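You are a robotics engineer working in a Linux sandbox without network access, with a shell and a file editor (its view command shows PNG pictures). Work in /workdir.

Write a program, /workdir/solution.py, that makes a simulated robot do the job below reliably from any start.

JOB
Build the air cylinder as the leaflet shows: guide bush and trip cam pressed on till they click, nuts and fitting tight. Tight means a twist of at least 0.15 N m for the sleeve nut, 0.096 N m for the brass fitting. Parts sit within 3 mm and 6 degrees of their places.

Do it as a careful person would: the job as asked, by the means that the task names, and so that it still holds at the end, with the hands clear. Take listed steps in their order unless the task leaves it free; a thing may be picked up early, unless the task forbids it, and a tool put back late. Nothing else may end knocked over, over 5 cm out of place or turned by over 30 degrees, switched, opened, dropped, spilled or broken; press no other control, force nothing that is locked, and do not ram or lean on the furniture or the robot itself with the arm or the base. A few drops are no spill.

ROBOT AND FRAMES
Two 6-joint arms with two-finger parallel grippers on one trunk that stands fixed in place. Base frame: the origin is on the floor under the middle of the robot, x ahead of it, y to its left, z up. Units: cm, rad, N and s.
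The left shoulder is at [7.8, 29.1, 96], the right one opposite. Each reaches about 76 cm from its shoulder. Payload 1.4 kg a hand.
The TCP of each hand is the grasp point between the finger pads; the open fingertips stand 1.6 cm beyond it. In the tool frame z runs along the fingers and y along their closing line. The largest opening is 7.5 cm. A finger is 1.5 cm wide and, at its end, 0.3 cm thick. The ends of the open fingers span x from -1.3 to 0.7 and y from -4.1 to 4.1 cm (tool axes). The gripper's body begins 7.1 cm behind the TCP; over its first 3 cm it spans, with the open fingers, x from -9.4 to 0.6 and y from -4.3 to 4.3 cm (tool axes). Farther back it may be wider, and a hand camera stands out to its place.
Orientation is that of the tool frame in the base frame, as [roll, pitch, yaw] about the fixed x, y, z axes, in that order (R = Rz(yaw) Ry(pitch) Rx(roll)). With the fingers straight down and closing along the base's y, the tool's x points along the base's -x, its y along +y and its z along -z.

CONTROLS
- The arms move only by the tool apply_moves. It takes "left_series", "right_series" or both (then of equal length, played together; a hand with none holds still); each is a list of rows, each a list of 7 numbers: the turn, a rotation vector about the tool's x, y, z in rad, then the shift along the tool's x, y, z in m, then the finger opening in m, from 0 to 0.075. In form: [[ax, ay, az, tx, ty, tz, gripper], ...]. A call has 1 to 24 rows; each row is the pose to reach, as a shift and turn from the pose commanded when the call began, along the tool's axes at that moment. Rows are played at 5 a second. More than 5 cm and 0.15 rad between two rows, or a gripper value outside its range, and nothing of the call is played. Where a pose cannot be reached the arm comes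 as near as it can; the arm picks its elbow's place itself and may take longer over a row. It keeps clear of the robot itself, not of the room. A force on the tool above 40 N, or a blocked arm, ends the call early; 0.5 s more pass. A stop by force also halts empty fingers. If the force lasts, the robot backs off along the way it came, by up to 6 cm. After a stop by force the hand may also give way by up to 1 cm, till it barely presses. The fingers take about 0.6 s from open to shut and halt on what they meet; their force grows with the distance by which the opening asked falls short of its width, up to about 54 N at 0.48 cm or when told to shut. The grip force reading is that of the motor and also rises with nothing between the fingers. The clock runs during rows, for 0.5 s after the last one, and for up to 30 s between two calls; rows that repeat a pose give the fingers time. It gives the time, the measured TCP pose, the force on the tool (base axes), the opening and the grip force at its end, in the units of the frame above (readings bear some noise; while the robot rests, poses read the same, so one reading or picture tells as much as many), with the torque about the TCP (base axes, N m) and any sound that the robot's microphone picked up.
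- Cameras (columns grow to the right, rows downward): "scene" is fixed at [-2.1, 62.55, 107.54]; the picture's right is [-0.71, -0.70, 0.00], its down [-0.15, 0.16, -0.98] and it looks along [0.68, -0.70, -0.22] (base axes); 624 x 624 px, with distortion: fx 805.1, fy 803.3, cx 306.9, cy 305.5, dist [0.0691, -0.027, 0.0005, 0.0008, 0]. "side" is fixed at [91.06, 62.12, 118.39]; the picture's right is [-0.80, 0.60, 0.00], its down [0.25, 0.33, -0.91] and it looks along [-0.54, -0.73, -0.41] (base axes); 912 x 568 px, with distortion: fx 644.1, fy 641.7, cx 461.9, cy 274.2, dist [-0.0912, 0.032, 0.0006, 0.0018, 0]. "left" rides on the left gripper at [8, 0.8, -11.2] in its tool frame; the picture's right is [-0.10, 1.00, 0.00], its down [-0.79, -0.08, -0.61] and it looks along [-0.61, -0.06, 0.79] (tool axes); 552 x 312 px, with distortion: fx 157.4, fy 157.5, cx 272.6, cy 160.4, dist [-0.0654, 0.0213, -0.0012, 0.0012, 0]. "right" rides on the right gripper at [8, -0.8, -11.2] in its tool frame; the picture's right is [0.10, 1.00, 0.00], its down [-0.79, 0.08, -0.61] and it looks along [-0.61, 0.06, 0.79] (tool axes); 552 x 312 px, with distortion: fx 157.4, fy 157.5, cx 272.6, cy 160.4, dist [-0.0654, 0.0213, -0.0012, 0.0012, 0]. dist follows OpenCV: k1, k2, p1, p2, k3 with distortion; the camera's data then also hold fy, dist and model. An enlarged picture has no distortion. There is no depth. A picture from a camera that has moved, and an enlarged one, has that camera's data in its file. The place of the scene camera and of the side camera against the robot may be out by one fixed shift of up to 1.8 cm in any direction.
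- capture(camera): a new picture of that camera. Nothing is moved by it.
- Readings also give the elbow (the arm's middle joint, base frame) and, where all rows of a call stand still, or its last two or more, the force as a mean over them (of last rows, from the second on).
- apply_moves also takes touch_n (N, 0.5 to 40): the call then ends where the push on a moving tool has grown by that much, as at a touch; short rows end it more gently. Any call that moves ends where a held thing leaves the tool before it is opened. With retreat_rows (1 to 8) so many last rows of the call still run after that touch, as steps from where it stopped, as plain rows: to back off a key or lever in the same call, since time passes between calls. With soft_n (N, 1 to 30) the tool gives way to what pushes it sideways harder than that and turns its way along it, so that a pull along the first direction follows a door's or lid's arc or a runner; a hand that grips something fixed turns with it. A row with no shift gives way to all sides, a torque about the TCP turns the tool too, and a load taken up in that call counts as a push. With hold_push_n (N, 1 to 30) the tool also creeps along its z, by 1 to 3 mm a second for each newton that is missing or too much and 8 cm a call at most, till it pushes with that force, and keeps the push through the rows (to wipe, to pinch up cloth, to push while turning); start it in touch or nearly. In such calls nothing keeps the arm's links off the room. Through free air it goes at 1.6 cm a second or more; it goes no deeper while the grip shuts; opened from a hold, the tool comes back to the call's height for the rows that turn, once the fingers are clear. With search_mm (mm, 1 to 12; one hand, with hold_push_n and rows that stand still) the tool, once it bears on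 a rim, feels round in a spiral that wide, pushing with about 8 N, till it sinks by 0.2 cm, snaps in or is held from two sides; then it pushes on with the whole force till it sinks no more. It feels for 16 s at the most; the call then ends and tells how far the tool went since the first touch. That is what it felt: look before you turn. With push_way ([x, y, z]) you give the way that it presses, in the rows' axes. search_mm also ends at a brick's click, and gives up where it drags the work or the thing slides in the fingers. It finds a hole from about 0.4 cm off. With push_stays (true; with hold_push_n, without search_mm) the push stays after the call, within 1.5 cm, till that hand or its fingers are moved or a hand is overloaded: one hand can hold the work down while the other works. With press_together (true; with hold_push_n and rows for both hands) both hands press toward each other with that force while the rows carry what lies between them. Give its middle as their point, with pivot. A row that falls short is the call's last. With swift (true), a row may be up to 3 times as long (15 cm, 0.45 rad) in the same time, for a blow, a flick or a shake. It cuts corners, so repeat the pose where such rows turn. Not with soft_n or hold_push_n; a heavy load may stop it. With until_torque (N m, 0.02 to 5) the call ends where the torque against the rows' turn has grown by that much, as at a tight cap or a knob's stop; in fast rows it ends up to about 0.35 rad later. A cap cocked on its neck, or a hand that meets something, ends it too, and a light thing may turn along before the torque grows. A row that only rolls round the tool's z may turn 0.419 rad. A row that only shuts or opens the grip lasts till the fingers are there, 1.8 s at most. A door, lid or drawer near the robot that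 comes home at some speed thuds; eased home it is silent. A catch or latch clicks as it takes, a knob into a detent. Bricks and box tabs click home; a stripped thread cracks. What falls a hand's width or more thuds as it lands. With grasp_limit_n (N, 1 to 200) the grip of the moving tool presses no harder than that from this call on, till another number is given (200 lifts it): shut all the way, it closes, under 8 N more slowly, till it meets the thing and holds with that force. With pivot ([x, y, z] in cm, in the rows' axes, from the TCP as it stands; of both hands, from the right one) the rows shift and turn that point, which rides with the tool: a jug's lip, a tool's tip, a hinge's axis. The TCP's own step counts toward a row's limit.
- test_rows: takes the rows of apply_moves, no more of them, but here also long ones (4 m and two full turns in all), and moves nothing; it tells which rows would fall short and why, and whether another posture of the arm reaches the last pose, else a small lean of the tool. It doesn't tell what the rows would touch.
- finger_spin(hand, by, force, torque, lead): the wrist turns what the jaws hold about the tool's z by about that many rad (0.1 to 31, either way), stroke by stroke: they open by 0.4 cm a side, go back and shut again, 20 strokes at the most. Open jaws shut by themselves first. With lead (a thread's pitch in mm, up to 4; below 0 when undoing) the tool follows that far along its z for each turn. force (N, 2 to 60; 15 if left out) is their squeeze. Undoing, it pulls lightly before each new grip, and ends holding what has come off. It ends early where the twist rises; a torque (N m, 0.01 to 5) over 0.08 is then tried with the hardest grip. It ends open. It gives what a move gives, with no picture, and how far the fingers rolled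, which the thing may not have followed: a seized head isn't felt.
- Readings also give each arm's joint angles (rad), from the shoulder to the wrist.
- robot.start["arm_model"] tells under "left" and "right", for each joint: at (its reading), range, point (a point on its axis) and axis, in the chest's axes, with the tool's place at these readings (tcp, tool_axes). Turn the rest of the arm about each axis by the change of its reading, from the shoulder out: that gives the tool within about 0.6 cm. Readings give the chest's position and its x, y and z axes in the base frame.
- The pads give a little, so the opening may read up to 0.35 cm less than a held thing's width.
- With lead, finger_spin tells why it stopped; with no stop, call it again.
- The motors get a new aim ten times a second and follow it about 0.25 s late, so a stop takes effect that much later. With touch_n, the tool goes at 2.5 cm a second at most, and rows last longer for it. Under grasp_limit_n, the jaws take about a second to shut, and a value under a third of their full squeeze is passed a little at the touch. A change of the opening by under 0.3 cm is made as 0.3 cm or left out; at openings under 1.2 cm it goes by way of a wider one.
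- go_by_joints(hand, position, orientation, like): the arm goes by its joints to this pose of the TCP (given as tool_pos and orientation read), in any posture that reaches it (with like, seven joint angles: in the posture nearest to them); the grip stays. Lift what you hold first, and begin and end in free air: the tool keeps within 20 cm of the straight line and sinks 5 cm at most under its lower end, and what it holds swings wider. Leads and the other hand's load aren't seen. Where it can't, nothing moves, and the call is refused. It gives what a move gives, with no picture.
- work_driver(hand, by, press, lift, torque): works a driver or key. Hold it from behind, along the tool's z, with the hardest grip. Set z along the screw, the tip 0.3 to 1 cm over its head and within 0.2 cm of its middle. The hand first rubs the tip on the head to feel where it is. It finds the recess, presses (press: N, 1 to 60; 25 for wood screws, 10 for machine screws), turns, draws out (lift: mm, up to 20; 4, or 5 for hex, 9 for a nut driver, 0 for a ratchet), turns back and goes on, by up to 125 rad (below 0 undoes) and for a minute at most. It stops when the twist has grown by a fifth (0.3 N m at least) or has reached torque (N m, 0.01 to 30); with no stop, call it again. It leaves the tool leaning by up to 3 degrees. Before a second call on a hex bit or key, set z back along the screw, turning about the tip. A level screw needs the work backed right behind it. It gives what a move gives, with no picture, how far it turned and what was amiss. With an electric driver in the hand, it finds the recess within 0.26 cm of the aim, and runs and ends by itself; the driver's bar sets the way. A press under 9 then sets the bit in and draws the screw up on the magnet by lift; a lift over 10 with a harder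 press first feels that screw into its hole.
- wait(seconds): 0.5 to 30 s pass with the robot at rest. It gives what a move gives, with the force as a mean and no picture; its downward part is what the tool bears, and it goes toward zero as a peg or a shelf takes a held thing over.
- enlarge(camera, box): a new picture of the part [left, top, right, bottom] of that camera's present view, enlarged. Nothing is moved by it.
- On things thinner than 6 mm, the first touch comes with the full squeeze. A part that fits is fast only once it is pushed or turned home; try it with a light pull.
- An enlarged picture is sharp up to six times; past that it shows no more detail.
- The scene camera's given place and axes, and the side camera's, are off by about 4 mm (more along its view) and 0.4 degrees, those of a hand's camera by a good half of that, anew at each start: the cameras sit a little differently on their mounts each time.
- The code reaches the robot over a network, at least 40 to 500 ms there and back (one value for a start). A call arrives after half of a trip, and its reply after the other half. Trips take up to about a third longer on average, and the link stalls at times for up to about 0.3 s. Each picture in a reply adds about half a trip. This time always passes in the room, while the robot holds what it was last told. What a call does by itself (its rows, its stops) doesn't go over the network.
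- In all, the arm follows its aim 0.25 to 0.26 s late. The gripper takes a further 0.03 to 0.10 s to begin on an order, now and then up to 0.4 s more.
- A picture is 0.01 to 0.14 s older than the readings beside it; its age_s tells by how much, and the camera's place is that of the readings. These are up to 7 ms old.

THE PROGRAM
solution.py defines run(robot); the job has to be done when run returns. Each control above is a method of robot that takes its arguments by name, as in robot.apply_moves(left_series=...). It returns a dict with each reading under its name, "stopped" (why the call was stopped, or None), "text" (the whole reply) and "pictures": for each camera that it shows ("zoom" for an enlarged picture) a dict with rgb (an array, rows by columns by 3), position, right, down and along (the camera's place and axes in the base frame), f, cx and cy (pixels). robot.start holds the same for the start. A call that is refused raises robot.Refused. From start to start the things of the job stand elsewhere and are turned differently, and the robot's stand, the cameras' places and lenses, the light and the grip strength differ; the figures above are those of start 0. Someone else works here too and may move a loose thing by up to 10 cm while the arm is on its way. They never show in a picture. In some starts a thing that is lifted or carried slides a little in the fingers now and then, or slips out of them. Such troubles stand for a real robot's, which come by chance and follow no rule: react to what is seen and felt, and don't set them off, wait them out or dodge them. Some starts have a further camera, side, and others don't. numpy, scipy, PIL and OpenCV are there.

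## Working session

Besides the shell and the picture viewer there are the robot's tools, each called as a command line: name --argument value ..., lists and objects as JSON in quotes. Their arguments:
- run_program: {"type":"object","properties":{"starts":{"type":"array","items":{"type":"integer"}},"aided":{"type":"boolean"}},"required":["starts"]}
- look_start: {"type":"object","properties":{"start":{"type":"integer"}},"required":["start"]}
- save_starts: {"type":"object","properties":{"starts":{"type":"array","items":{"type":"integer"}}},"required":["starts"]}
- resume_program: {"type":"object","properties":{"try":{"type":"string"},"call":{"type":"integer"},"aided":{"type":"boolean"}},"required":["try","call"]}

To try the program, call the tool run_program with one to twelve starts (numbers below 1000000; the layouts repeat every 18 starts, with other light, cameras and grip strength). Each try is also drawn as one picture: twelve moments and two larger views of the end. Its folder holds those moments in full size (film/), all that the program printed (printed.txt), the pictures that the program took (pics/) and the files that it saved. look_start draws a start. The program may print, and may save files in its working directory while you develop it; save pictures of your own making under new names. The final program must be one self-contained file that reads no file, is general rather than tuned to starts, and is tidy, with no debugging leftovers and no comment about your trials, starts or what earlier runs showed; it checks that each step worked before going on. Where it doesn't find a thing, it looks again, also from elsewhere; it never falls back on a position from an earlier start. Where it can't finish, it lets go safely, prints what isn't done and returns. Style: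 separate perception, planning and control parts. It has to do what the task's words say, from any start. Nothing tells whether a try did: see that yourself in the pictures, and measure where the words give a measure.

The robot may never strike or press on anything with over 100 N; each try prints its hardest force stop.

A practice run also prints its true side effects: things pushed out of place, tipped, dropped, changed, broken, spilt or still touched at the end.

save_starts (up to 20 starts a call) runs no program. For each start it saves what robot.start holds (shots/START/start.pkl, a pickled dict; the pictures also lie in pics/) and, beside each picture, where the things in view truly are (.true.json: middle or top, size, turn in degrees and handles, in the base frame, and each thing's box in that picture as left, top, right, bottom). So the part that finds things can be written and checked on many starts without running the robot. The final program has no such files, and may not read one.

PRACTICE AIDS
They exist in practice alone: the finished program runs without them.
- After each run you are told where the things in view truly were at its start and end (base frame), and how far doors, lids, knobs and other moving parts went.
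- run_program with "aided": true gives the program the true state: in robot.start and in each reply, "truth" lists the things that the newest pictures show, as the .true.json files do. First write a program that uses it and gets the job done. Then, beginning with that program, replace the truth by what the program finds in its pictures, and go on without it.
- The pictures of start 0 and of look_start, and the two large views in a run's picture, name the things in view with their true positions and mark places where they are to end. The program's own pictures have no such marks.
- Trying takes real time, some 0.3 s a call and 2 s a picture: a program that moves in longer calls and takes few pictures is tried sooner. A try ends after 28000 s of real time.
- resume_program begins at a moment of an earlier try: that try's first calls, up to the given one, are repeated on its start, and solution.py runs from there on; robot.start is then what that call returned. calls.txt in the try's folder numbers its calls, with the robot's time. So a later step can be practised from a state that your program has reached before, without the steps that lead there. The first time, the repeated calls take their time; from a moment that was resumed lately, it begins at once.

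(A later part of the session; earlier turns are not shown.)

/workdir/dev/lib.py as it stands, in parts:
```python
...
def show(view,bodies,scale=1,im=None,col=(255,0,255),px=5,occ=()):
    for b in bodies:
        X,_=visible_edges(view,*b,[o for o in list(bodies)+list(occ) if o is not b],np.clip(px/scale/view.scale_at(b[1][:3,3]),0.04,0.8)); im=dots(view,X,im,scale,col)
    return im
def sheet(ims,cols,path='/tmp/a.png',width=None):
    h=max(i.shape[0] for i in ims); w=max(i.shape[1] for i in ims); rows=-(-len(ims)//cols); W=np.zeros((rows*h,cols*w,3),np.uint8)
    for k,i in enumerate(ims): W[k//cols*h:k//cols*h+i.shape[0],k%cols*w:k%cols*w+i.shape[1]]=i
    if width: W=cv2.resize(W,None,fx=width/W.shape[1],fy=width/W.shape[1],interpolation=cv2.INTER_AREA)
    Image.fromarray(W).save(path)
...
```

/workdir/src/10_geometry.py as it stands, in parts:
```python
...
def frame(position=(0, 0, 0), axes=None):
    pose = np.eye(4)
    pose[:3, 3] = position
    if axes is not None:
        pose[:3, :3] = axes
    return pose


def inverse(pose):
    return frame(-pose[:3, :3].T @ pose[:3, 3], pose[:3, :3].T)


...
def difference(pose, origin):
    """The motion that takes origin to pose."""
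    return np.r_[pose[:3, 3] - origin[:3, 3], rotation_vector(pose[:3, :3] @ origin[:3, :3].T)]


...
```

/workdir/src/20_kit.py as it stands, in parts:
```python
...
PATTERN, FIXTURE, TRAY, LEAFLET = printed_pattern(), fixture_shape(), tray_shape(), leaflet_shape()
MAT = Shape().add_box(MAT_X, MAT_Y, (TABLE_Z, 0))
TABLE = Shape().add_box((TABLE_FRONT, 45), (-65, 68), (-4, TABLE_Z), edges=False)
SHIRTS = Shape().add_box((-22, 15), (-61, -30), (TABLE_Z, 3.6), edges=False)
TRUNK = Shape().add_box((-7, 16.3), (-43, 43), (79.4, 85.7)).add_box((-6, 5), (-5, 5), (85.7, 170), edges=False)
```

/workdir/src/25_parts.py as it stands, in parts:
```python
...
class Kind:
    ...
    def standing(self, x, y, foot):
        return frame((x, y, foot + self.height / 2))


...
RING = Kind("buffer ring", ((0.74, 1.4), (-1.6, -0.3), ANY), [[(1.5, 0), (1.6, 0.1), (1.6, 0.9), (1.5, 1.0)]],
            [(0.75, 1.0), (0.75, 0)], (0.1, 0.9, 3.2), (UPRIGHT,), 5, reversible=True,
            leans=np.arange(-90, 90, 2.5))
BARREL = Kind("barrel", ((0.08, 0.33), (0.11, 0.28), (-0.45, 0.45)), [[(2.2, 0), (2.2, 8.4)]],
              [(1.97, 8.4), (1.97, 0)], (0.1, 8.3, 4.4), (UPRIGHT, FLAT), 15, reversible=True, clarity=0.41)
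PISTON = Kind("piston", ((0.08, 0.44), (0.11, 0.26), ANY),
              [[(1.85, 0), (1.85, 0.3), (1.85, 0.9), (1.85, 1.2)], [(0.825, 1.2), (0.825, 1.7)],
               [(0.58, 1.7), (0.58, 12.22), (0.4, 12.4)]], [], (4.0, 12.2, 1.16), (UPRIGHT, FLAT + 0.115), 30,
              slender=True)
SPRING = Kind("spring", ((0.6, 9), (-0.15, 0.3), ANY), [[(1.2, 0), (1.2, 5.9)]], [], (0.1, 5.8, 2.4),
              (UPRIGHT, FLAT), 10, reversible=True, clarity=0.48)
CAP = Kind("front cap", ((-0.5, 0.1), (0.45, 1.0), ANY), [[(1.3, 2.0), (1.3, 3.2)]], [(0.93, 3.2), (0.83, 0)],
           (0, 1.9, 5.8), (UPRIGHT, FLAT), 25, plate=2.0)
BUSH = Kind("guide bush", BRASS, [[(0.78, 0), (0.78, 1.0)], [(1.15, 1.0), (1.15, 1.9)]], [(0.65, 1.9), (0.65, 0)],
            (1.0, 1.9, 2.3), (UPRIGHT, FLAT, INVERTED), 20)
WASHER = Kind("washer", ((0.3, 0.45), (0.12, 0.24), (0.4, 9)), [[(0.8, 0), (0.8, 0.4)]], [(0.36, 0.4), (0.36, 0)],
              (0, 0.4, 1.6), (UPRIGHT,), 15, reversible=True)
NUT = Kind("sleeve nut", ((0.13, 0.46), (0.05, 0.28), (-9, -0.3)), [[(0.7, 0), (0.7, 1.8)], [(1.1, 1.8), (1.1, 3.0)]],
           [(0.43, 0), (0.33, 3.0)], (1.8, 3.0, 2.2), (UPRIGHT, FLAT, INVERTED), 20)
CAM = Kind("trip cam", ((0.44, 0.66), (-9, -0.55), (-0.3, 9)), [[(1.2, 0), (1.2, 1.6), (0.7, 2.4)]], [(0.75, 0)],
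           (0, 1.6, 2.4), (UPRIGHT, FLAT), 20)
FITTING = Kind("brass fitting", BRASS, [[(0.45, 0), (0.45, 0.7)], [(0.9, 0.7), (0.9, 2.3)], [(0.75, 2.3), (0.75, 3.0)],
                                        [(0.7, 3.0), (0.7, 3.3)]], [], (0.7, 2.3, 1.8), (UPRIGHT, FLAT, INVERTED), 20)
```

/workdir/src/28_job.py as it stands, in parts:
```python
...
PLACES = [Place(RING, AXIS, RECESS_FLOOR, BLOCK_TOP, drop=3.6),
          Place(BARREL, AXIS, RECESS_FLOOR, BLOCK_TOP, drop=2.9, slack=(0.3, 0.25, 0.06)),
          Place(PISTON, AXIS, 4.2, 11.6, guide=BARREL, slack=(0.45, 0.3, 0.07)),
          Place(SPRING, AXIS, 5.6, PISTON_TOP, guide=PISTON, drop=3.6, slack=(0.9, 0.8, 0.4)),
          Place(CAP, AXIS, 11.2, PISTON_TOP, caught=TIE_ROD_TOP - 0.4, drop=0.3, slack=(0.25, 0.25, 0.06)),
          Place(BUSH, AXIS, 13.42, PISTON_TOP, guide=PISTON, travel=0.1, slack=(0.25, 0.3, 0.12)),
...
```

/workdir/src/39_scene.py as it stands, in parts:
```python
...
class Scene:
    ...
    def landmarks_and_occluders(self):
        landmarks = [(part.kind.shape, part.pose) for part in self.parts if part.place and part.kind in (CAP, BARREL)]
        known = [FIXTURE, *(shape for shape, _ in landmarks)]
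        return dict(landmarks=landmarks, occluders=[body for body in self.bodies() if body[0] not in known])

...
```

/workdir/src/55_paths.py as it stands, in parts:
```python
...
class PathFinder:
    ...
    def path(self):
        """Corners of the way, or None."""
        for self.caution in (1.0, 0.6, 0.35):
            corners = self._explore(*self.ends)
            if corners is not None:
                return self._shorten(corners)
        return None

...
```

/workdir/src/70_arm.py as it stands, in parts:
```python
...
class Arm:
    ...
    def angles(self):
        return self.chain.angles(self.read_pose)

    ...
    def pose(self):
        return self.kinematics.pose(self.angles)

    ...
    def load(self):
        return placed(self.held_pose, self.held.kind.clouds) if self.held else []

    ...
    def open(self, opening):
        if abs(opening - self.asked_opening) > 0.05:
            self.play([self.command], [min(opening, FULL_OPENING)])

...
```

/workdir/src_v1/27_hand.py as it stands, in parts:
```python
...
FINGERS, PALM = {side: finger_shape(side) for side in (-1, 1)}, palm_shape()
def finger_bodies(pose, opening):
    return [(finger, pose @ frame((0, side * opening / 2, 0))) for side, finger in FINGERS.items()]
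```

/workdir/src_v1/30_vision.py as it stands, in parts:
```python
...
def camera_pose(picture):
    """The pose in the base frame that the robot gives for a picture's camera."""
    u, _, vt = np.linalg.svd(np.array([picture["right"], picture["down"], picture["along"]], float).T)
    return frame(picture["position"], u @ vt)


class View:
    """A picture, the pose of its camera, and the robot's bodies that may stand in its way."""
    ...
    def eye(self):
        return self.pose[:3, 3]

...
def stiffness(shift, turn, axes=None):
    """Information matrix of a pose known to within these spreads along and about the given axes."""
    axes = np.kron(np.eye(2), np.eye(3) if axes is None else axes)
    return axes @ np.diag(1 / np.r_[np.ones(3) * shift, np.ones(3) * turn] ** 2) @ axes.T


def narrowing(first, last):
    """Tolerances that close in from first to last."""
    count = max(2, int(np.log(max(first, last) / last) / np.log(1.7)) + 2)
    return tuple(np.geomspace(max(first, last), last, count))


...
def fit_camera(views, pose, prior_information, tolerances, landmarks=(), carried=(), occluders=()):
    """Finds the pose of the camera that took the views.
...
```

View /tmp/a.png

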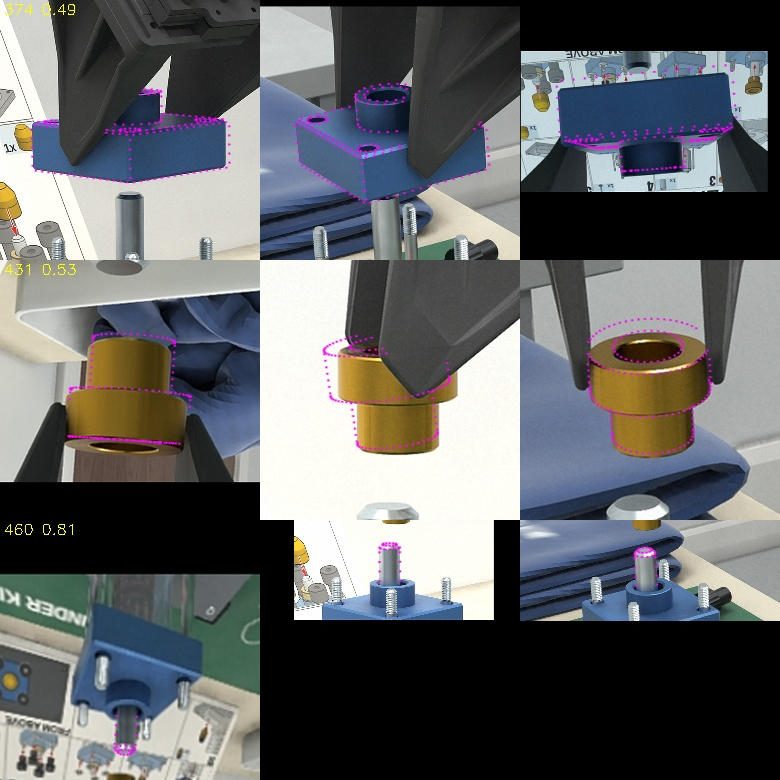

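```bash
cd /workdir && sed -n '95,262p' src/30_vision.py; cat src/35_fitting.py; grep " hand " runs/020_start0/log.txt | awk '{print $3,$5,$7,$9,$11,$12,$13,$14,$15,$16,$17,$18}' | sed -n '/#3[67]/p;/#4[0-6]/p' | cut -c1-120
```

```text
            slope = gaussian_filter1d(profiles, blur / self.STEP, axis=1, order=1) / self.STEP
            response = np.sqrt((slope ** 2).mean(2))
        else:
            bend = gaussian_filter1d(profiles[..., 0], blur / self.STEP, axis=1, order=2)
            response = -bend * (blur / self.STEP) ** 2
        left, middle, right = response[:, :-2], response[:, 1:-1], response[:, 2:]
        peaks = np.where((middle > left) & (middle >= right) & (np.abs(offsets[1:-1]) <= reach)
                         & view.shows(grid[:, 1:-1], 2), np.maximum(middle, 0), 0)
        places = offsets[1:-1] + self.STEP * 0.5 * (left - right) / np.minimum(left - 2 * middle + right, -1e-6)
        best = np.argsort(-peaks, axis=1)[:, :self.CANDIDATES]
        heights = np.take_along_axis(peaks, best, 1)
        self.offsets = np.clip(np.take_along_axis(places, best, 1), -2 * reach, 2 * reach)
        self.strengths = heights ** 2 / (heights ** 2 + 3.0 ** 2 + (0.3 * heights[:, :1]) ** 2)

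    def jacobian(self, about):
        """Change of the offsets as the points shift and turn about a place."""
        return np.c_[self.slopes, np.cross(self.points - about, self.slopes)]


class Fit:
    """A fitted pose, its covariance, and how many of the expected edge points were found."""

    def __init__(self, pose, covariance, expected, found):
        self.pose, self.covariance, self.expected, self.found = pose, covariance, expected, found
        self.share = found / max(expected, 1)

    def spread_at(self, point):
        """Standard deviation of a point that rides with the pose, in its worst direction."""
        lever = np.c_[np.eye(3), -cross_matrix(point - self.pose[:3, 3])]
        return float(np.sqrt(np.linalg.eigvalsh(lever @ self.covariance @ lever.T)[-1]))


def stiffness(shift, turn, axes=None):
    """Information matrix of a pose known to within these spreads along and about the given axes."""
    axes = np.kron(np.eye(2), np.eye(3) if axes is None else axes)
    return axes @ np.diag(1 / np.r_[np.ones(3) * shift, np.ones(3) * turn] ** 2) @ axes.T


def narrowing(first, last):
    """Tolerances that close in from first to last."""
    count = max(2, int(np.log(max(first, last) / last) / np.log(1.7)) + 2)
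    return tuple(np.geomspace(max(first, last), last, count))


def align(pose, find_marks, tolerances, prior_information, prior=None, sign=1):
    """Moves a pose until the model's edges lie on those of the pictures.

    find_marks(pose, tolerance) gives the Marks for a pose. With sign -1 the pose is that of the
    camera and the model stands still.
    """
    prior = pose if prior is None else prior
    information, expected, found = prior_information, 0, 0.0
    for tolerance in tolerances:
        marks = find_marks(pose, tolerance)
        if not marks:
            break
        jacobian = sign * np.vstack([m.jacobian(pose[:3, 3]) for m in marks])
        offsets, strengths = np.vstack([m.offsets for m in marks]), np.vstack([m.strengths for m in marks])
        reach = np.concatenate([np.full(len(m.points), m.reach) for m in marks])
        trust = np.concatenate([np.full(len(m.points), m.weight) for m in marks])
        pull = prior_information @ difference(prior, pose)
        motion = np.zeros(6)
        for share in (0.6, 0.6, 0.45, 0.45, 0.33, 0.33, 0.25, 0.25):
            width = np.maximum(share * reach, 0.7)
            match = strengths * np.exp(-0.5 * ((offsets - (jacobian @ motion)[:, None]) / width[:, None]) ** 2)
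            total = match.sum(1)
            target = (match * offsets).sum(1) / (total + 1e-9)
            weight = trust * total / (total + 0.25) / (1.0 + width ** 2)
            information = prior_information + jacobian.T @ (jacobian * weight[:, None])
            motion = np.linalg.solve(information, pull + jacobian.T @ (weight * target))
        pose = moved(pose, motion)
        expected, found = float(trust.sum()), float(trust @ match.max(1))
    return Fit(pose, np.linalg.inv(information), expected, found)


def body_marks(view, shape, pose, occluders, tolerance, weight=1.0, line_width=None, pixel_spacing=4):
    """Marks of one body in one view, as a list; tolerance is how far off it may be, in cm."""
    scale = view.scale_at(pose[:3, 3])
    points, tangents = visible_edges(view, shape, pose, occluders, np.clip(pixel_spacing / scale, 0.06, 0.6))
    if len(points) < 4:
        return []
    scale = view.scale_at(np.median(points, 0))
    return [Marks(view, points, tangents, float(np.clip(tolerance * scale, 1.6, 24)),
                  line_width and line_width * scale, weight)]


def fit_camera(views, pose, prior_information, tolerances, landmarks=(), carried=(), occluders=()):
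    """Finds the pose of the camera that took the views.

    landmarks are further bodies of known pose, occluders only hide things, and carried bodies
    (posed in the camera's frame) ride with the camera.
    """
    standing = list(views[0].blockers)

    def set_pose(candidate):
        for view in views:
            view.pose, view.blockers = candidate, standing + [(shape, candidate @ place) for shape, place in carried]

    def find_marks(candidate, tolerance):
        set_pose(candidate)
        fixed, marks = [(FIXTURE, np.eye(4)), *landmarks], []
        for view in views:
            marks += body_marks(view, PATTERN, np.eye(4), [*fixed, *occluders], tolerance, 1.0, PRINT_WIDTH)
            if tolerance > 0.25:
                marks += body_marks(view, MAT, np.eye(4), [*fixed, *occluders], tolerance, 0.5)
            for body in fixed:
                marks += body_marks(view, *body, [b for b in [*fixed, *occluders] if b is not body], tolerance, 0.5)
        return marks

    fit = align(pose, find_marks, tolerances, prior_information, sign=-1)
    for view in views:
        view.blockers = standing
    return fit


def fit_mount(pictures, openings, mount):
    """Finds the pose of a hand's camera in the tool frame from its pictures of the fingers."""
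    def find_marks(candidate, tolerance):
        return [marks for picture, opening in zip(pictures, openings) for finger in finger_bodies(np.eye(4), opening)
                for marks in body_marks(View("hand", picture, candidate), *finger, [], tolerance)]

    fits = [align(moved(mount, np.r_[mount[:3, :3] @ shift, 0, 0, 0]), find_marks, (0.5, 0.35, 0.2, 0.1, 0.05, 0.05),
                  stiffness((0.2, 0.2, 0.35), 0.004, mount[:3, :3]), mount, -1)
            for shift in ((0, 0, 0), (0.3, 0, 0), (-0.3, 0, 0), (0, 0.3, 0), (0, -0.3, 0))]
    return max(fits, key=lambda fit: fit.share)


def mat_likeness(view):
    """A blurred picture of how green each pixel is, from 0 to 1."""
    red, green, blue = np.log(cv2.GaussianBlur(view.rgb.astype(np.float32), (0, 0), 1.0) + 8).transpose(2, 0, 1)
    greenness = np.minimum((green - red) / 0.25, (green - blue) / 0.06)
    return cv2.GaussianBlur(np.clip(greenness - 0.3, 0, 1).astype(np.float32), (0, 0), 1.5)


def find_kit(views):
    """Roughly where the kit frame's origin is, from views posed in the base frame."""
    xs, ys = np.meshgrid(np.arange(0.0, 100), np.arange(-60.0, 60), indexing="ij")
    around_x, around_y = np.meshgrid(np.arange(-25, 26), np.arange(-33, 34), indexing="ij")
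    on_mat = (around_x >= MAT_X[0]) & (around_x <= MAT_X[1]) & (around_y >= MAT_Y[0]) & (around_y <= MAT_Y[1])
    votes = np.where(on_mat, 1, -1.5).astype(np.float32)
    likenesses, best = [mat_likeness(view) for view in views], (-np.inf, None)
    for z in np.arange(62.0, 88):
        pixels = [view.project(np.stack([xs, ys, np.full(xs.shape, z)], -1)) for view in views]
        seen = np.array([sample(likeness, at) * view.shows(at) for view, likeness, at in zip(views, likenesses, pixels)])
        scores = cv2.filter2D(seen.sum(0) ** 1.5, -1, votes, borderType=cv2.BORDER_CONSTANT)
        at = np.unravel_index(scores.argmax(), scores.shape)
        if scores[at] > best[0]:
            best = scores[at], np.array([xs[at], ys[at], z])
    return best[1]


def aim_at_mat(view, span):
    """Turns the view's camera by up to span about each axis so that the mat's outline is matched."""
    xs, ys = np.meshgrid(np.arange(MAT_X[0] - 3.2, MAT_X[1] + 4, 1.6), np.arange(MAT_Y[0] - 3.2, MAT_Y[1] + 4, 1.6))
    points = np.c_[xs.ravel(), ys.ravel(), np.zeros(xs.size)] + [0.5, 0.5, 0]
    on_mat = MAT.hulls[0].distance(points - [0, 0, 0.4]) < 0
    on_plate = (np.abs(points[:, 0]) < 4.7) & (np.abs(points[:, 1]) < 9.1)
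    votes = np.where(on_mat & ~on_plate, 1.0, -1.5)
    points[on_plate, 2] = 1.4
    likeness, best = mat_likeness(view), view.pose
    for step, count in ((span / 5, 5), (span / 15, 2)):
        steps = np.arange(-count, count + 1) * step
        poses, scores = [best @ frame(axes=rotation(turn)) for turn in itertools.product(steps, repeat=3)], []
        for view.pose in poses:
            pixels = view.project(points)
            scores.append((sample(likeness, pixels[None])[0] * view.shows(pixels)) @ votes)
        best = poses[int(np.argmax(scores))]
    return best


# =============================================================================================
# Perception: the parts
# =============================================================================================

def views_of(views, point, radius, occluders):
    """Of each group of views from one place the one that shows a ball best, the sharpest first.

    Their blockers are all the bodies that may hide some of the ball.
    """
    best = {}
    for view in views:
        scale, pixel = view.scale_at(point), view.project(point)
        margin = min(pixel.min(), (view.size - 1 - pixel).min()) / scale
        merit = scale * np.clip(0.5 + 0.5 * margin / radius, 0, 1) ** 2
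        if margin > -0.3 * radius and merit > best.get(tuple(view.eye), (0, None))[0]:
            best[tuple(view.eye)] = merit, copy.copy(view)
    for _, view in best.values():
        view.blockers = [(shape, pose) for shape, pose in [*view.blockers, *occluders]
                         if shape.hulls_between(*transform(inverse(pose), [view.eye, point]), radius + 1)]
    return [view for _, view in sorted(best.values(), key=lambda entry: -entry[0])]


def fill_coils(view, point, radius):
    """Makes a view show the red coils within a ball as one solid, since only that has a steady outline."""
    red, green, blue = np.log(cv2.GaussianBlur(view.rgb.astype(np.float32), (0, 0), 0.7) + 6).transpose(2, 0, 1)
    coils = cv2.morphologyEx(np.uint8((red - green > 0.42) & (blue - green > -0.3) & (red > 3.6)), cv2.MORPH_OPEN,
                             np.ones((2, 2), np.uint8) if view.scale_at(point) > 25 else np.ones((1, 1), np.uint8))
    pixels = np.argwhere(coils)[:, ::-1]
    pixels = pixels[np.linalg.norm(pixels - view.project(point), axis=1) < 1.15 * radius * view.scale_at(point)]
    solid = np.zeros_like(view.rgb)
    if len(pixels) > 5:
        cv2.fillConvexPoly(solid, cv2.convexHull(pixels.astype(np.int32)), (100, 100, 100), cv2.LINE_AA)
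    view.tone = solid.astype(np.float32)


def views_for(kind, views, centre, occluders):
    """The views to fit a part of a kind to, when it is about at a place."""
    views = views_of(views, centre, kind.radius, occluders)
    for view in views if kind is SPRING else ():
        fill_coils(view, centre, kind.radius + 0.8)
    return views


def fit_part(shape, pose, views, tolerances, information, prior=None, pixel_spacing=4):
    """Fits a part's edges to the views. information is that of the prior pose, or else of pose."""
    def find_marks(candidate, tolerance):
        return [marks for view in views
                for marks in body_marks(view, shape, candidate, [], tolerance, pixel_spacing=pixel_spacing)]

    return align(pose, find_marks, tolerances, information, prior)


def refit(kind, pose, views, occluders, shift, turn, axes=None):
    """Finds a part that should be at a pose, to within these spreads along and about the given axes.

    Gives the Fit and its merit, which is about 1 where the edges are as clear as usual.
    """
    def merit(fit):
        return fit.share / kind.clarity * min(1, fit.expected / 60)

    views, information = views_for(kind, views, pose[:3, 3], occluders), stiffness(shift, turn, axes)
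    tolerances = narrowing(min(0.6, 1.5 * np.max(shift) + 0.5 * np.max(turn) * kind.radius), 0.05)
    best = fit_part(kind.shape, pose, views, tolerances, information)
    scatter, random = np.linalg.cholesky(np.linalg.inv(information)), np.random.default_rng(0)
    for _ in range(10):
        if merit(best) > 0.95:
            break
        start = moved(pose, 1.5 * scatter @ random.normal(size=6))
        best = max(best, fit_part(kind.shape, start, views, tolerances, information, pose), key=merit)
    trace_fit(kind, best, views)
    return best, merit(best)


def likeliest(kind, poses, views, occluders, shift, turn):
    """Refits a part to poses, the most probable first, till one is plainly right. Gives a pose and its merit."""
    found = []
    for pose in poses:
        fit, merit = refit(kind, pose, views, occluders, shift, turn)
        if not found or merit > found[-1][1] + 0.08:
            found.append((fit.pose, merit))
        if merit > 0.88:
            break
    return found[-1]
#36 right 10.50 0.74 1005 [-1.275 -1.28 -0.84 -0.006 -0.019 0.035] 
#41 right 0.78 0.69 832 [-0.074 0.022 0.032 -0.004 -0.005 0. ]
#46 right 0.52 0.66 836 [-0.09 0.088 -0.132 -0.002 0.004 0.004] 
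#363 left 0.16 0.86 321 [-0.033 -0.143 0.04 -0.002 0. -0.002] 
#372 left 0.17 0.53 99 [ 0.043 0.07 -0.01 0.002 -0.001 0.002]
#377 left 0.15 0.68 227 [-0.06 0.026 0.009 -0. 0.001 0.001] 
#406 left 0.15 0.61 261 [-0.046 -0.051 0.048 -0.001 0.001 -0.001] 
#412 left 0.17 0.47 85 [ 0.003 -0.003 -0.02 0. 0. 0.
#420 right 0.18 0.77 780 [-0.102 0.11 0.173 0.001 -0.001 0.003] 
#429 right 0.19 0.61 239 [-0.088 0.026 0.129 -0.002 -0. 0.001] 
#434 right 0.19 0.63 267 [-0.154 0.106 -0.047 0. 0.002 0.001] 
#443 right 0.16 0.65 273 [ 0.018 0.046 0.048 -0. -0.002 -0.001]
#448 right 0.18 0.79 253 [-0.008 -0.095 0.019 0.001 0. -0. ]
#458 right 0.18 0.60 183 [ 0.042 -0.019 0.016 0.001 -0.001 -0.003]
#469 right 0.16 0.54 388 [-0.204 0.033 0.099 0.003 -0.004 -0.001] 
```

```bash
cd /workdir && cat src/50_kinematics.py
```

```text
# =============================================================================================
# Planning: the arms' kinematics
# =============================================================================================

class Chain:
    """Nominal kinematics of one arm in the base frame.

    Its six angles are azimuth, shoulder, elbow, wrist pitch, wrist yaw and roll; the last two are
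    zero when the tool lies in the arm's plane with its x toward the robot.
    """

    def __init__(self, model, chest):
        foot, shoulder, _, elbow, wrist, on_yaw, on_roll = np.array(model["point"], float)
        at, axes = np.array(model["at"], float), np.array(model["axis"], float)
        radial = unit((shoulder - foot) * [1, 1, 0])
        self.base = chest + [foot[0], foot[1], shoulder[2]]
        self.offset = (shoulder - foot) @ radial
        self.upper, self.fore = norm(elbow - shoulder), norm(wrist - elbow)
        self.crank = at[1] + at[3] - np.arctan2((wrist - elbow) @ radial, (wrist - elbow)[2])
        hub = on_roll + axes[6] * ((on_yaw - on_roll) @ axes[6])
        self.neck = norm(hub - wrist)
        self.tcp = np.array(model["tool_axes"], float) @ (np.array(model["tcp"], float) - hub)
        limits = np.array(model["range"], float)[[0, 1, 3, 4, 5, 6]]
        limits[0] = sorted(limits[0] * np.sign(axes[0][2]))
        limits[4] -= limits[4].mean()
        limits[2, 0] = self.crank + 0.3
        self.low, self.high = limits.T

    def links(self, angles):
        """A point on each joint's axis, these axes, and the tool's pose."""
        radial, lateral = heading(angles[0]), heading(angles[0] + np.pi / 2)
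        leans = np.cumsum(angles[1:4]) - [0, self.crank, 0]
        ways = np.outer(np.sin(leans), radial) + np.outer(np.cos(leans), Z_AXIS)
        shoulder = self.base + self.offset * radial
        elbow, wrist, hub = shoulder + np.cumsum(ways * [[self.upper], [self.fore], [self.neck]], 0)
        inward = cross(lateral, ways[2])
        axes = np.array([inward, lateral, ways[2]]).T @ rotation(X_AXIS * angles[4]) @ rotation(Z_AXIS * angles[5])
        return (np.array([self.base, shoulder, elbow, wrist, hub, hub]),
                np.array([Z_AXIS, lateral, lateral, lateral, inward, axes[:, 2]]), frame(hub + axes @ self.tcp, axes))

    def pose(self, angles):
        return self.links(angles)[2]

    def angles(self, poses):
        """The angles for one or many tool poses, whatever the limits; beyond reach the elbow's is negative."""
        x, y, z = poses[..., :3, 0], poses[..., :3, 1], poses[..., :3, 2]
        hub = poses[..., :3, 3] - poses[..., :3, :3] @ self.tcp - self.base
        azimuth = np.arctan2(hub[..., 1], hub[..., 0])
        cos, sin = np.cos(azimuth), np.sin(azimuth)
        pitch = np.arctan2(z[..., 0] * cos + z[..., 1] * sin, z[..., 2]) % (2 * np.pi)
        yaw = np.arcsin(np.clip(z[..., 0] * sin - z[..., 1] * cos, -1, 1))
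        inward = np.stack([np.cos(pitch) * cos, np.cos(pitch) * sin, -np.sin(pitch)], -1)
        roll = np.arctan2(-(y * inward).sum(-1), (x * inward).sum(-1))
        out = np.hypot(hub[..., 0], hub[..., 1]) - self.offset - self.neck * np.sin(pitch)
        up = hub[..., 2] - self.neck * np.cos(pitch)
        cosine = (out * out + up * up - self.upper ** 2 - self.fore ** 2) / (2 * self.upper * self.fore)
        bend = np.arccos(np.clip(cosine, -1, 1))
        shoulder = np.arctan2(out, up) - np.arctan2(self.fore * np.sin(bend), self.upper + self.fore * np.cos(bend))
        elbow = bend + self.crank
        return np.stack([azimuth, shoulder, np.where(cosine < 1, elbow, -cosine), pitch - shoulder - elbow, yaw, roll], -1)

    def leeway(self, angles):
        """How far the angles are from their limits."""
        return np.minimum(angles - self.low, self.high - angles).min(-1)


class Kinematics:
    """Where an arm's tool truly is in the kit frame, learnt from what the hand's camera sees.

    The errors are: an offset and a sag under the hand's weight for each joint, a shift and turn of
    the arm's base, and a shift and turn of the tool. What the last sighting leaves unexplained is
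    kept as a local correction that fades with the distance from that posture.
    """

    SPREADS = np.r_[0.02, 0.02, 0.02, 0.07, 0.05, 0.04, 0, 2e-4, 2e-4, 1e-3, 1e-3, 1e-3,
                    2.5, 2.5, 1.5, 0.006, 0.012, 0.012, 0.1, 0.1, 0.1, 0.003, 0.003, 0.003]
    SLACK = np.diag(np.r_[[0.05] * 3, [0.002] * 3] ** 2)
    HAND_CENTRE, FADE = (-3.5, 0, -12), 0.6

    def __init__(self, chain, kit_origin):
        self.chain, self.kit_origin = chain, kit_origin
        self.errors, self.covariance = np.zeros(24), np.diag(self.SPREADS ** 2)
        self.sightings = []
        self.local_angles, self.local_error = np.zeros(6), np.zeros(6)
        self._apply_errors()

    def _apply_errors(self):
        base = self.chain.base
        self.base = moved(frame(base - self.kit_origin), self.errors[12:18]) @ frame(-base)
        self.tool = moved(np.eye(4), self.errors[18:])

    def _levers(self, angles):
        points, axes, pose = self.chain.links(angles)
        arms = transform(pose, self.HAND_CENTRE) - points
        return axes[:, 1] * arms[:, 0] - axes[:, 0] * arms[:, 1]

    def _bias(self, angles):
        return self.errors[:6] + self.errors[6:12] * self._levers(angles)

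    def _local(self, angles):
        return self.local_error * np.exp(-np.sum((angles - self.local_angles) ** 2) / self.FADE ** 2)

    def links(self, angles):
        """As Chain.links, for read angles, in the kit frame."""
        points, axes, pose = self.chain.links(angles + self._bias(angles))
        return transform(self.base, points), axes @ self.base[:3, :3].T, self.base @ pose @ self.tool

    def pose(self, angles):
        return moved(self.links(angles)[2], self._local(angles))

    def rough_angles(self, poses):
        return self.chain.angles(inverse(self.base) @ poses @ inverse(self.tool)) - self.errors[:6]

    def angles(self, pose):
        """The angles to be read when the tool is truly at a pose."""
        angles = self.rough_angles(pose)
        for _ in range(2):
            angles = self.rough_angles(moved(pose, -self._local(angles))) + self.errors[:6] - self._bias(angles)
        return angles

    def leeway(self, angles):
        return np.minimum(self.chain.leeway(angles), self.chain.leeway(angles + self.errors[:6]) + 0.02)

    def _jacobian(self, angles):
        points, axes, pose = self.links(angles)
        joints = np.c_[np.cross(axes, pose[:3, 3] - points), axes].T
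        base = np.eye(6)
        base[:3, 3:] = -cross_matrix(pose[:3, 3] - points[0])
        return pose, np.c_[joints, joints * self._levers(angles), base, np.kron(np.eye(2), pose[:3, :3])]

    def uncertainty(self, angles):
        jacobian = self._jacobian(angles)[1]
        return jacobian @ self.covariance @ jacobian.T + self.SLACK

    def learn(self, angles, pose, covariance):
        """Takes in that the tool was seen at a pose while the joints read these angles."""
        others = [seen for seen in self.sightings if np.abs(seen[0] - angles).max() > 0.08]
        self.sightings = others[-50:] + [(angles, pose, np.linalg.inv(covariance + self.SLACK))]
        for _ in range(3 if len(self.sightings) < 4 else 1):
            information, pull = np.eye(24), -self.errors / np.maximum(self.SPREADS, 1e-9)
            for seen_angles, seen_pose, weight in self.sightings:
                expected, jacobian = self._jacobian(seen_angles)
                jacobian, miss = jacobian * self.SPREADS, difference(seen_pose, expected)
                weight = weight / max(1.0, np.sqrt(miss @ weight @ miss / 50)) if len(self.sightings) > 5 else weight
                information += jacobian.T @ weight @ jacobian
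                pull += jacobian.T @ weight @ miss
            self.errors = self.errors + self.SPREADS * np.linalg.solve(information, pull)
            self.covariance = np.linalg.inv(information) * np.outer(self.SPREADS, self.SPREADS)
            self._apply_errors()
        self.local_angles, self.local_error = angles, difference(pose, self.links(angles)[2])


def tool_axes(azimuth, tilt):
    """Tool orientation with a level closing line, whose fingers lean by tilt from straight down toward azimuth."""
    return rotation(Z_AXIS * azimuth) @ rotation(Y_AXIS * (np.pi - tilt))
```

```bash
cd /workdir && ls runs/020_start0/pics | wc -l; ls runs/020_start0/pics | tail -8; sed -n '368,375p' runs/020_start0/calls.txt | cut -c1-200; grep " hand " runs/020_start*/log.txt | sed 's/\[/ /; s/\]//' | awk '{print $1,$3,$6,$7,$8,$9,$10,$11,$12,$13,$14,$15,$16}' | head -3; sed -n 1,94p src/30_vision.py
```

```text
642
630_left.json
630_left.png
631_zoom.json
631_zoom.png
632_zoom.json
632_zoom.png
633_zoom.json
633_zoom.png
368 628.8 s apply_moves
369 630.3 s apply_moves
370 634.6 s apply_moves
371 635.1 s capture
372 635.7 s enlarge
373 636.4 s enlarge
374 637.0 s enlarge
375 648.1 s apply_moves
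runs/020_start0/log.txt: 14 left doubt 10.51 share 0.70 found 985 -1.441 -1.568 -0.771 0.028
runs/020_start0/log.txt: 22 left doubt 0.90 share 0.64 found 776 0.154 0.02 -0.048 -0.002
runs/020_start0/log.txt: 29 left doubt 0.52 share 0.64 found 950 -0.054 0.034 -0.046 -0.

# =============================================================================================
# Perception: cameras, and the fit of a model's edges to pictures
# =============================================================================================

def camera_pose(picture):
    """The pose in the base frame that the robot gives for a picture's camera."""
    u, _, vt = np.linalg.svd(np.array([picture["right"], picture["down"], picture["along"]], float).T)
    return frame(picture["position"], u @ vt)


class View:
    """A picture, the pose of its camera, and the robot's bodies that may stand in its way."""

    def __init__(self, camera, picture, pose, blockers=()):
        self.camera, self.pose, self.blockers = camera, pose, list(blockers)
        self.rgb = np.ascontiguousarray(picture["rgb"][..., :3])
        self.focal = np.array([picture["f"], picture.get("fy", picture["f"])], float)
        self.centre = np.array([picture["cx"], picture["cy"]], float) - 0.5
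        self.distortion = np.array(picture.get("dist", np.zeros(5)), float)
        self.size = np.array(self.rgb.shape[1::-1])
        self.tone = 16 * np.sqrt(self.rgb.astype(np.float32) + 4)

    @property
    def eye(self):
        return self.pose[:3, 3]

    def project(self, points):
        """Pixels of points; what is behind the camera or far to its side lands outside the picture."""
        local = (np.asarray(points, float) - self.eye) @ self.pose[:3, :3]
        depth = np.maximum(local[..., 2], 1e-3)
        x, y = local[..., 0] / depth, local[..., 1] / depth
        if self.distortion.any():
            k1, k2, p1, p2, k3 = self.distortion
            r2 = np.minimum(x * x + y * y, 1.6 * np.sum((self.size / 2 / self.focal) ** 2))
            radial = 1 + r2 * (k1 + r2 * (k2 + r2 * k3))
            x, y = np.clip(x, -9, 9), np.clip(y, -9, 9)
            x, y = (x * radial + 2 * p1 * x * y + p2 * (r2 + 2 * x * x),
                    y * radial + 2 * p2 * x * y + p1 * (r2 + 2 * y * y))
        pixels = np.stack([x, y], -1) * self.focal + self.centre
        return np.where(local[..., 2:] > 0.5, np.clip(pixels, -9e3, 9e3), -9e3)

    def rays(self, pixels):
        """Directions in which pixels look."""
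        flat = (np.asarray(pixels, float).reshape(-1, 1, 2) - self.centre) / self.focal
        if self.distortion.any():
            flat = cv2.undistortPoints(flat, np.eye(3), self.distortion)
        return unit(np.c_[flat[:, 0], np.ones(len(flat))] @ self.pose[:3, :3].T)

    def shows(self, pixels, border=0):
        return ((pixels >= border) & (pixels <= self.size - 1 - border)).all(-1)

    def scale_at(self, point):
        """Pixels per cm at a point."""
        return self.focal[0] / max(3.0, (point - self.eye) @ self.pose[:3, 2])


def sample(image, pixels):
    """Bilinear samples of an image at a 2-D array of pixels."""
    pixels = np.asarray(pixels, np.float32)
    return cv2.remap(image, pixels[..., 0], pixels[..., 1], cv2.INTER_LINEAR, borderMode=cv2.BORDER_REPLICATE)


def visible_edges(view, shape, pose, occluders, spacing):
    """Points and tangents of those edges of a body that the view shows."""
    eye = transform(inverse(pose), view.eye)
    local, tangents = shape.edge_points(eye, spacing)
    points = transform(pose, local)
    keep = np.flatnonzero(view.shows(view.project(points), 3))
    keep = keep[~hidden_by([(shape, pose), *occluders], points[keep], view.eye)]
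    keep = keep[~hidden_by(view.blockers, points[keep], view.eye, -0.06)]
    return points[keep], tangents[keep] @ pose[:3, :3].T


class Marks:
    """What a picture shows across the expected edges of a model.

    For each model point: the offsets (pixels along the edge's normal) and strengths of the
    clearest steps or white lines near it, and how its own offset changes as the point moves.
    """

    CANDIDATES, STEP = 4, 0.5

    def __init__(self, view, points, tangents, reach, line_width=None, weight=1.0):
        pixels = view.project(points)
        along = unit(view.project(points + 0.01 * tangents) - pixels)
        across = along[:, ::-1] * [-1, 1]
        slopes = [((view.project(points + 0.01 * axis) - pixels) * across).sum(1) / 0.01 for axis in np.eye(3)]
        self.points, self.slopes, self.reach, self.weight = points, np.stack(slopes, 1), reach, weight
        blur = 0.8 if line_width is None else float(np.clip(0.35 * line_width, 0.8, 3.0))
        offsets = np.arange(-reach - 3 * blur, reach + 3 * blur + 0.01, self.STEP)
        grid = pixels[:, None] + across[:, None] * offsets[None, :, None]
        profiles = sum(sample(view.tone, grid + slide * along[:, None]) for slide in (-1.3, 0, 1.3)) / 3
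        if line_width is None:
```

```bash
cd /workdir && ls runs/020_start0/pics | sed -n '1,642p' | grep png | awk -F_ '$1>=445 && $1<=470' | tr '\n' ' '; python3 - <<'E'
import json,glob,os
fs=sorted(glob.glob('/workdir/runs/020_start0/pics/*.json'))
calls=[l.split() for l in open('/workdir/runs/020_start0/calls.txt') if l[0].isdigit() or l.strip()[0].isdigit()]
print(open('/workdir/runs/020_start0/calls.txt').read()[:300])
print([os.path.basename(f) for f in fs[:12]])
print(open(fs[100]).read())
E
```

```text
447_left.png 448_zoom.png 449_zoom.png 450_zoom.png 453_left.png 454_zoom.png 455_zoom.png 456_zoom.png 462_right.png 463_zoom.png 464_zoom.png 465_zoom.png 1 4.4 s apply_moves
2 6.8 s apply_moves
3 7.2 s enlarge
4 8.8 s apply_moves
5 9.2 s enlarge
6 10.7 s apply_moves
7 11.1 s enlarge
8 13.9 s apply_moves
9 14.3 s capture
10 15.0 s enlarge
11 15.6 s enlarge
12 16.2 s enlarge
13 16.8 s enlarge
14 22.1 s apply_moves
15 22.4 s capture
16 23.2 s enlarge
17
['000_left.json', '000_right.json', '000_scene.json', '000_side.json', '004_zoom.json', '006_zoom.json', '008_zoom.json', '011_left.json', '012_zoom.json', '013_zoom.json', '014_zoom.json', '015_zoom.json']
{"position": [45.4, -39.5, 102.88], "right": [-0.8887, 0.4584, -0.0041], "down": [0.1446, 0.2886, 0.9465], "along": [0.435, 0.8406, -0.3228], "f": 454.0, "cx": 202.0, "cy": 311.3, "age_s": 0.036}
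```

```bash
cd /workdir && export OMP_NUM_THREADS=1 OPENBLAS_NUM_THREADS=1 && cat >> dev/lib.py <<'E'
def run_pictures(run):
    """call number -> (name, lazy picture)"""
    d=f'/workdir/runs/{run}'; fs=sorted((f for f in glob.glob(d+'/pics/*.json') if not os.path.basename(f).startswith('000')),key=lambda f:int(os.path.basename(f).split('_')[0]))
    ns=[int(l.split()[0]) for l in open(d+'/calls.txt') if l.split()[-1] in('capture','enlarge')]
    assert abs(len(fs)-len(ns))<2,(len(fs),len(ns)); return dict(zip(ns,fs))
def load_picture(f):
    p=json.load(open(f)); p['rgb']=np.array(Image.open(f[:-5]+'.png').convert('RGB')); return p
def load_job(path,robot=None):
    names={'buffer ring': RING, 'cylinder barrel': BARREL, 'rodded piston': PISTON, 'return spring': SPRING, 'front cap': CAP,'guide bush': BUSH, 'nylon washer': WASHER, 'sleeve nut': NUT, 'trip cam': CAM, 'brass fitting': FITTING}
    shared=dict(enumerate([*names.values(), *[k.shape for k in names.values()], FIXTURE, SHIRTS, TRUNK, TRAY, LEAFLET, MAT, TABLE, PALM,*FINGERS.values(), *PLACES]))
    class U(pickle.Unpickler):
        def persistent_load(self,key): return robot if key=='robot' else globals()[key[6:]] if key.startswith('class ') else shared[int(key)]
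    return U(open(path,'rb')).load()
E
cat > /tmp/t1.py <<'E'
exec(open('dev/lib.py').read())
P=run_pictures('020_start0'); job,T,N=load_job('runs/020_start0/state_6_414.pkl')
for n in range(426,433):
    if n in P:
        p=load_picture(P[n]); print(n,os.path.basename(P[n]),p['position'],p['along'],p['f'],p['cx'],p['cy'],p['age_s'])
st=load_picture('runs/020_start0/pics/000_right.json'); arm=job.rig.arms[1]
w=load_picture(P[428]); z=load_picture(P[429])
nominal=frame((8,-.8,-11.2),np.array([[.10,1,0],[-.79,.08,-.61],[-.61,.06,.79]]).T); u,_,vt=np.linalg.svd(nominal[:3,:3]); nominal[:3,:3]=u@vt
print(arm.mount, difference(arm.mount,nominal))
tool=camera_pose(w)@inverse(nominal); q=arm.chain.angles(tool); print(q)
cam=arm.kinematics.pose(q)@arm.mount
V=View('right',w,cam); Z=View('right',z,cam)
own=finger_bodies(np.eye(4),2.2)+[(PALM,np.eye(4))]
fit=fit_camera([V,Z],cam,stiffness(.3,.01),narrowing(.3,.07),**job.scene.landmarks_and_occluders(),carried=[(s,inverse(arm.mount)@p) for s,p in own])
print(difference(fit.pose,cam),fit.share,fit.found,np.sqrt(np.diag(fit.covariance)))
V.pose=Z.pose=fit.pose
B=[(PATTERN,np.eye(4)),(FIXTURE,np.eye(4)),(CAP.shape,CAP.standing(0,-.05,11.2)),(BUSH.shape,frame((-.3,.1,18.7))),(PISTON.shape,PISTON.standing(.1,0,4.2))]+[(s,fit.pose@inverse(arm.mount)@p) for s,p in own[:2]]
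sheet([show(V,B,2.4),show(Z,B,2.4)],1)
E
python3 /tmp/t1.py
```

```text
428 471_right.json [52.2, -11.79, 96.54] [0.4643, 0.8845, -0.0454] 157.4 272.6 160.4 0.035
429 472_zoom.json [52.27, -11.82, 96.54] [0.4657, 0.8839, -0.044] 798.3 250.9 354.6 0.039
430 473_zoom.json [-2.1, 62.55, 107.54] [0.6836, -0.6965, -0.218] 4823.1 383.3 566.9 0.049
431 474_zoom.json [91.06, 62.12, 118.39] [-0.5442, -0.7306, -0.4125] 3823.3 1006.4 566.8 0.033
[[  0.093  -0.785  -0.613   7.528]
 [  0.996   0.075   0.055  -1.062]
 [  0.002  -0.615   0.788 -10.882]
 [  0.      0.      0.      1.   ]] [-0.472 -0.262  0.318  0.001 -0.005  0.006]
[ 0.422  0.89   0.831  0.665 -0.476 -0.387]
[-0.17  -0.149  0.159 -0.002 -0.006  0.   ] 0.6200055137967451 241.4921476238322 [0.036 0.036 0.033 0.001 0.002 0.002]
```

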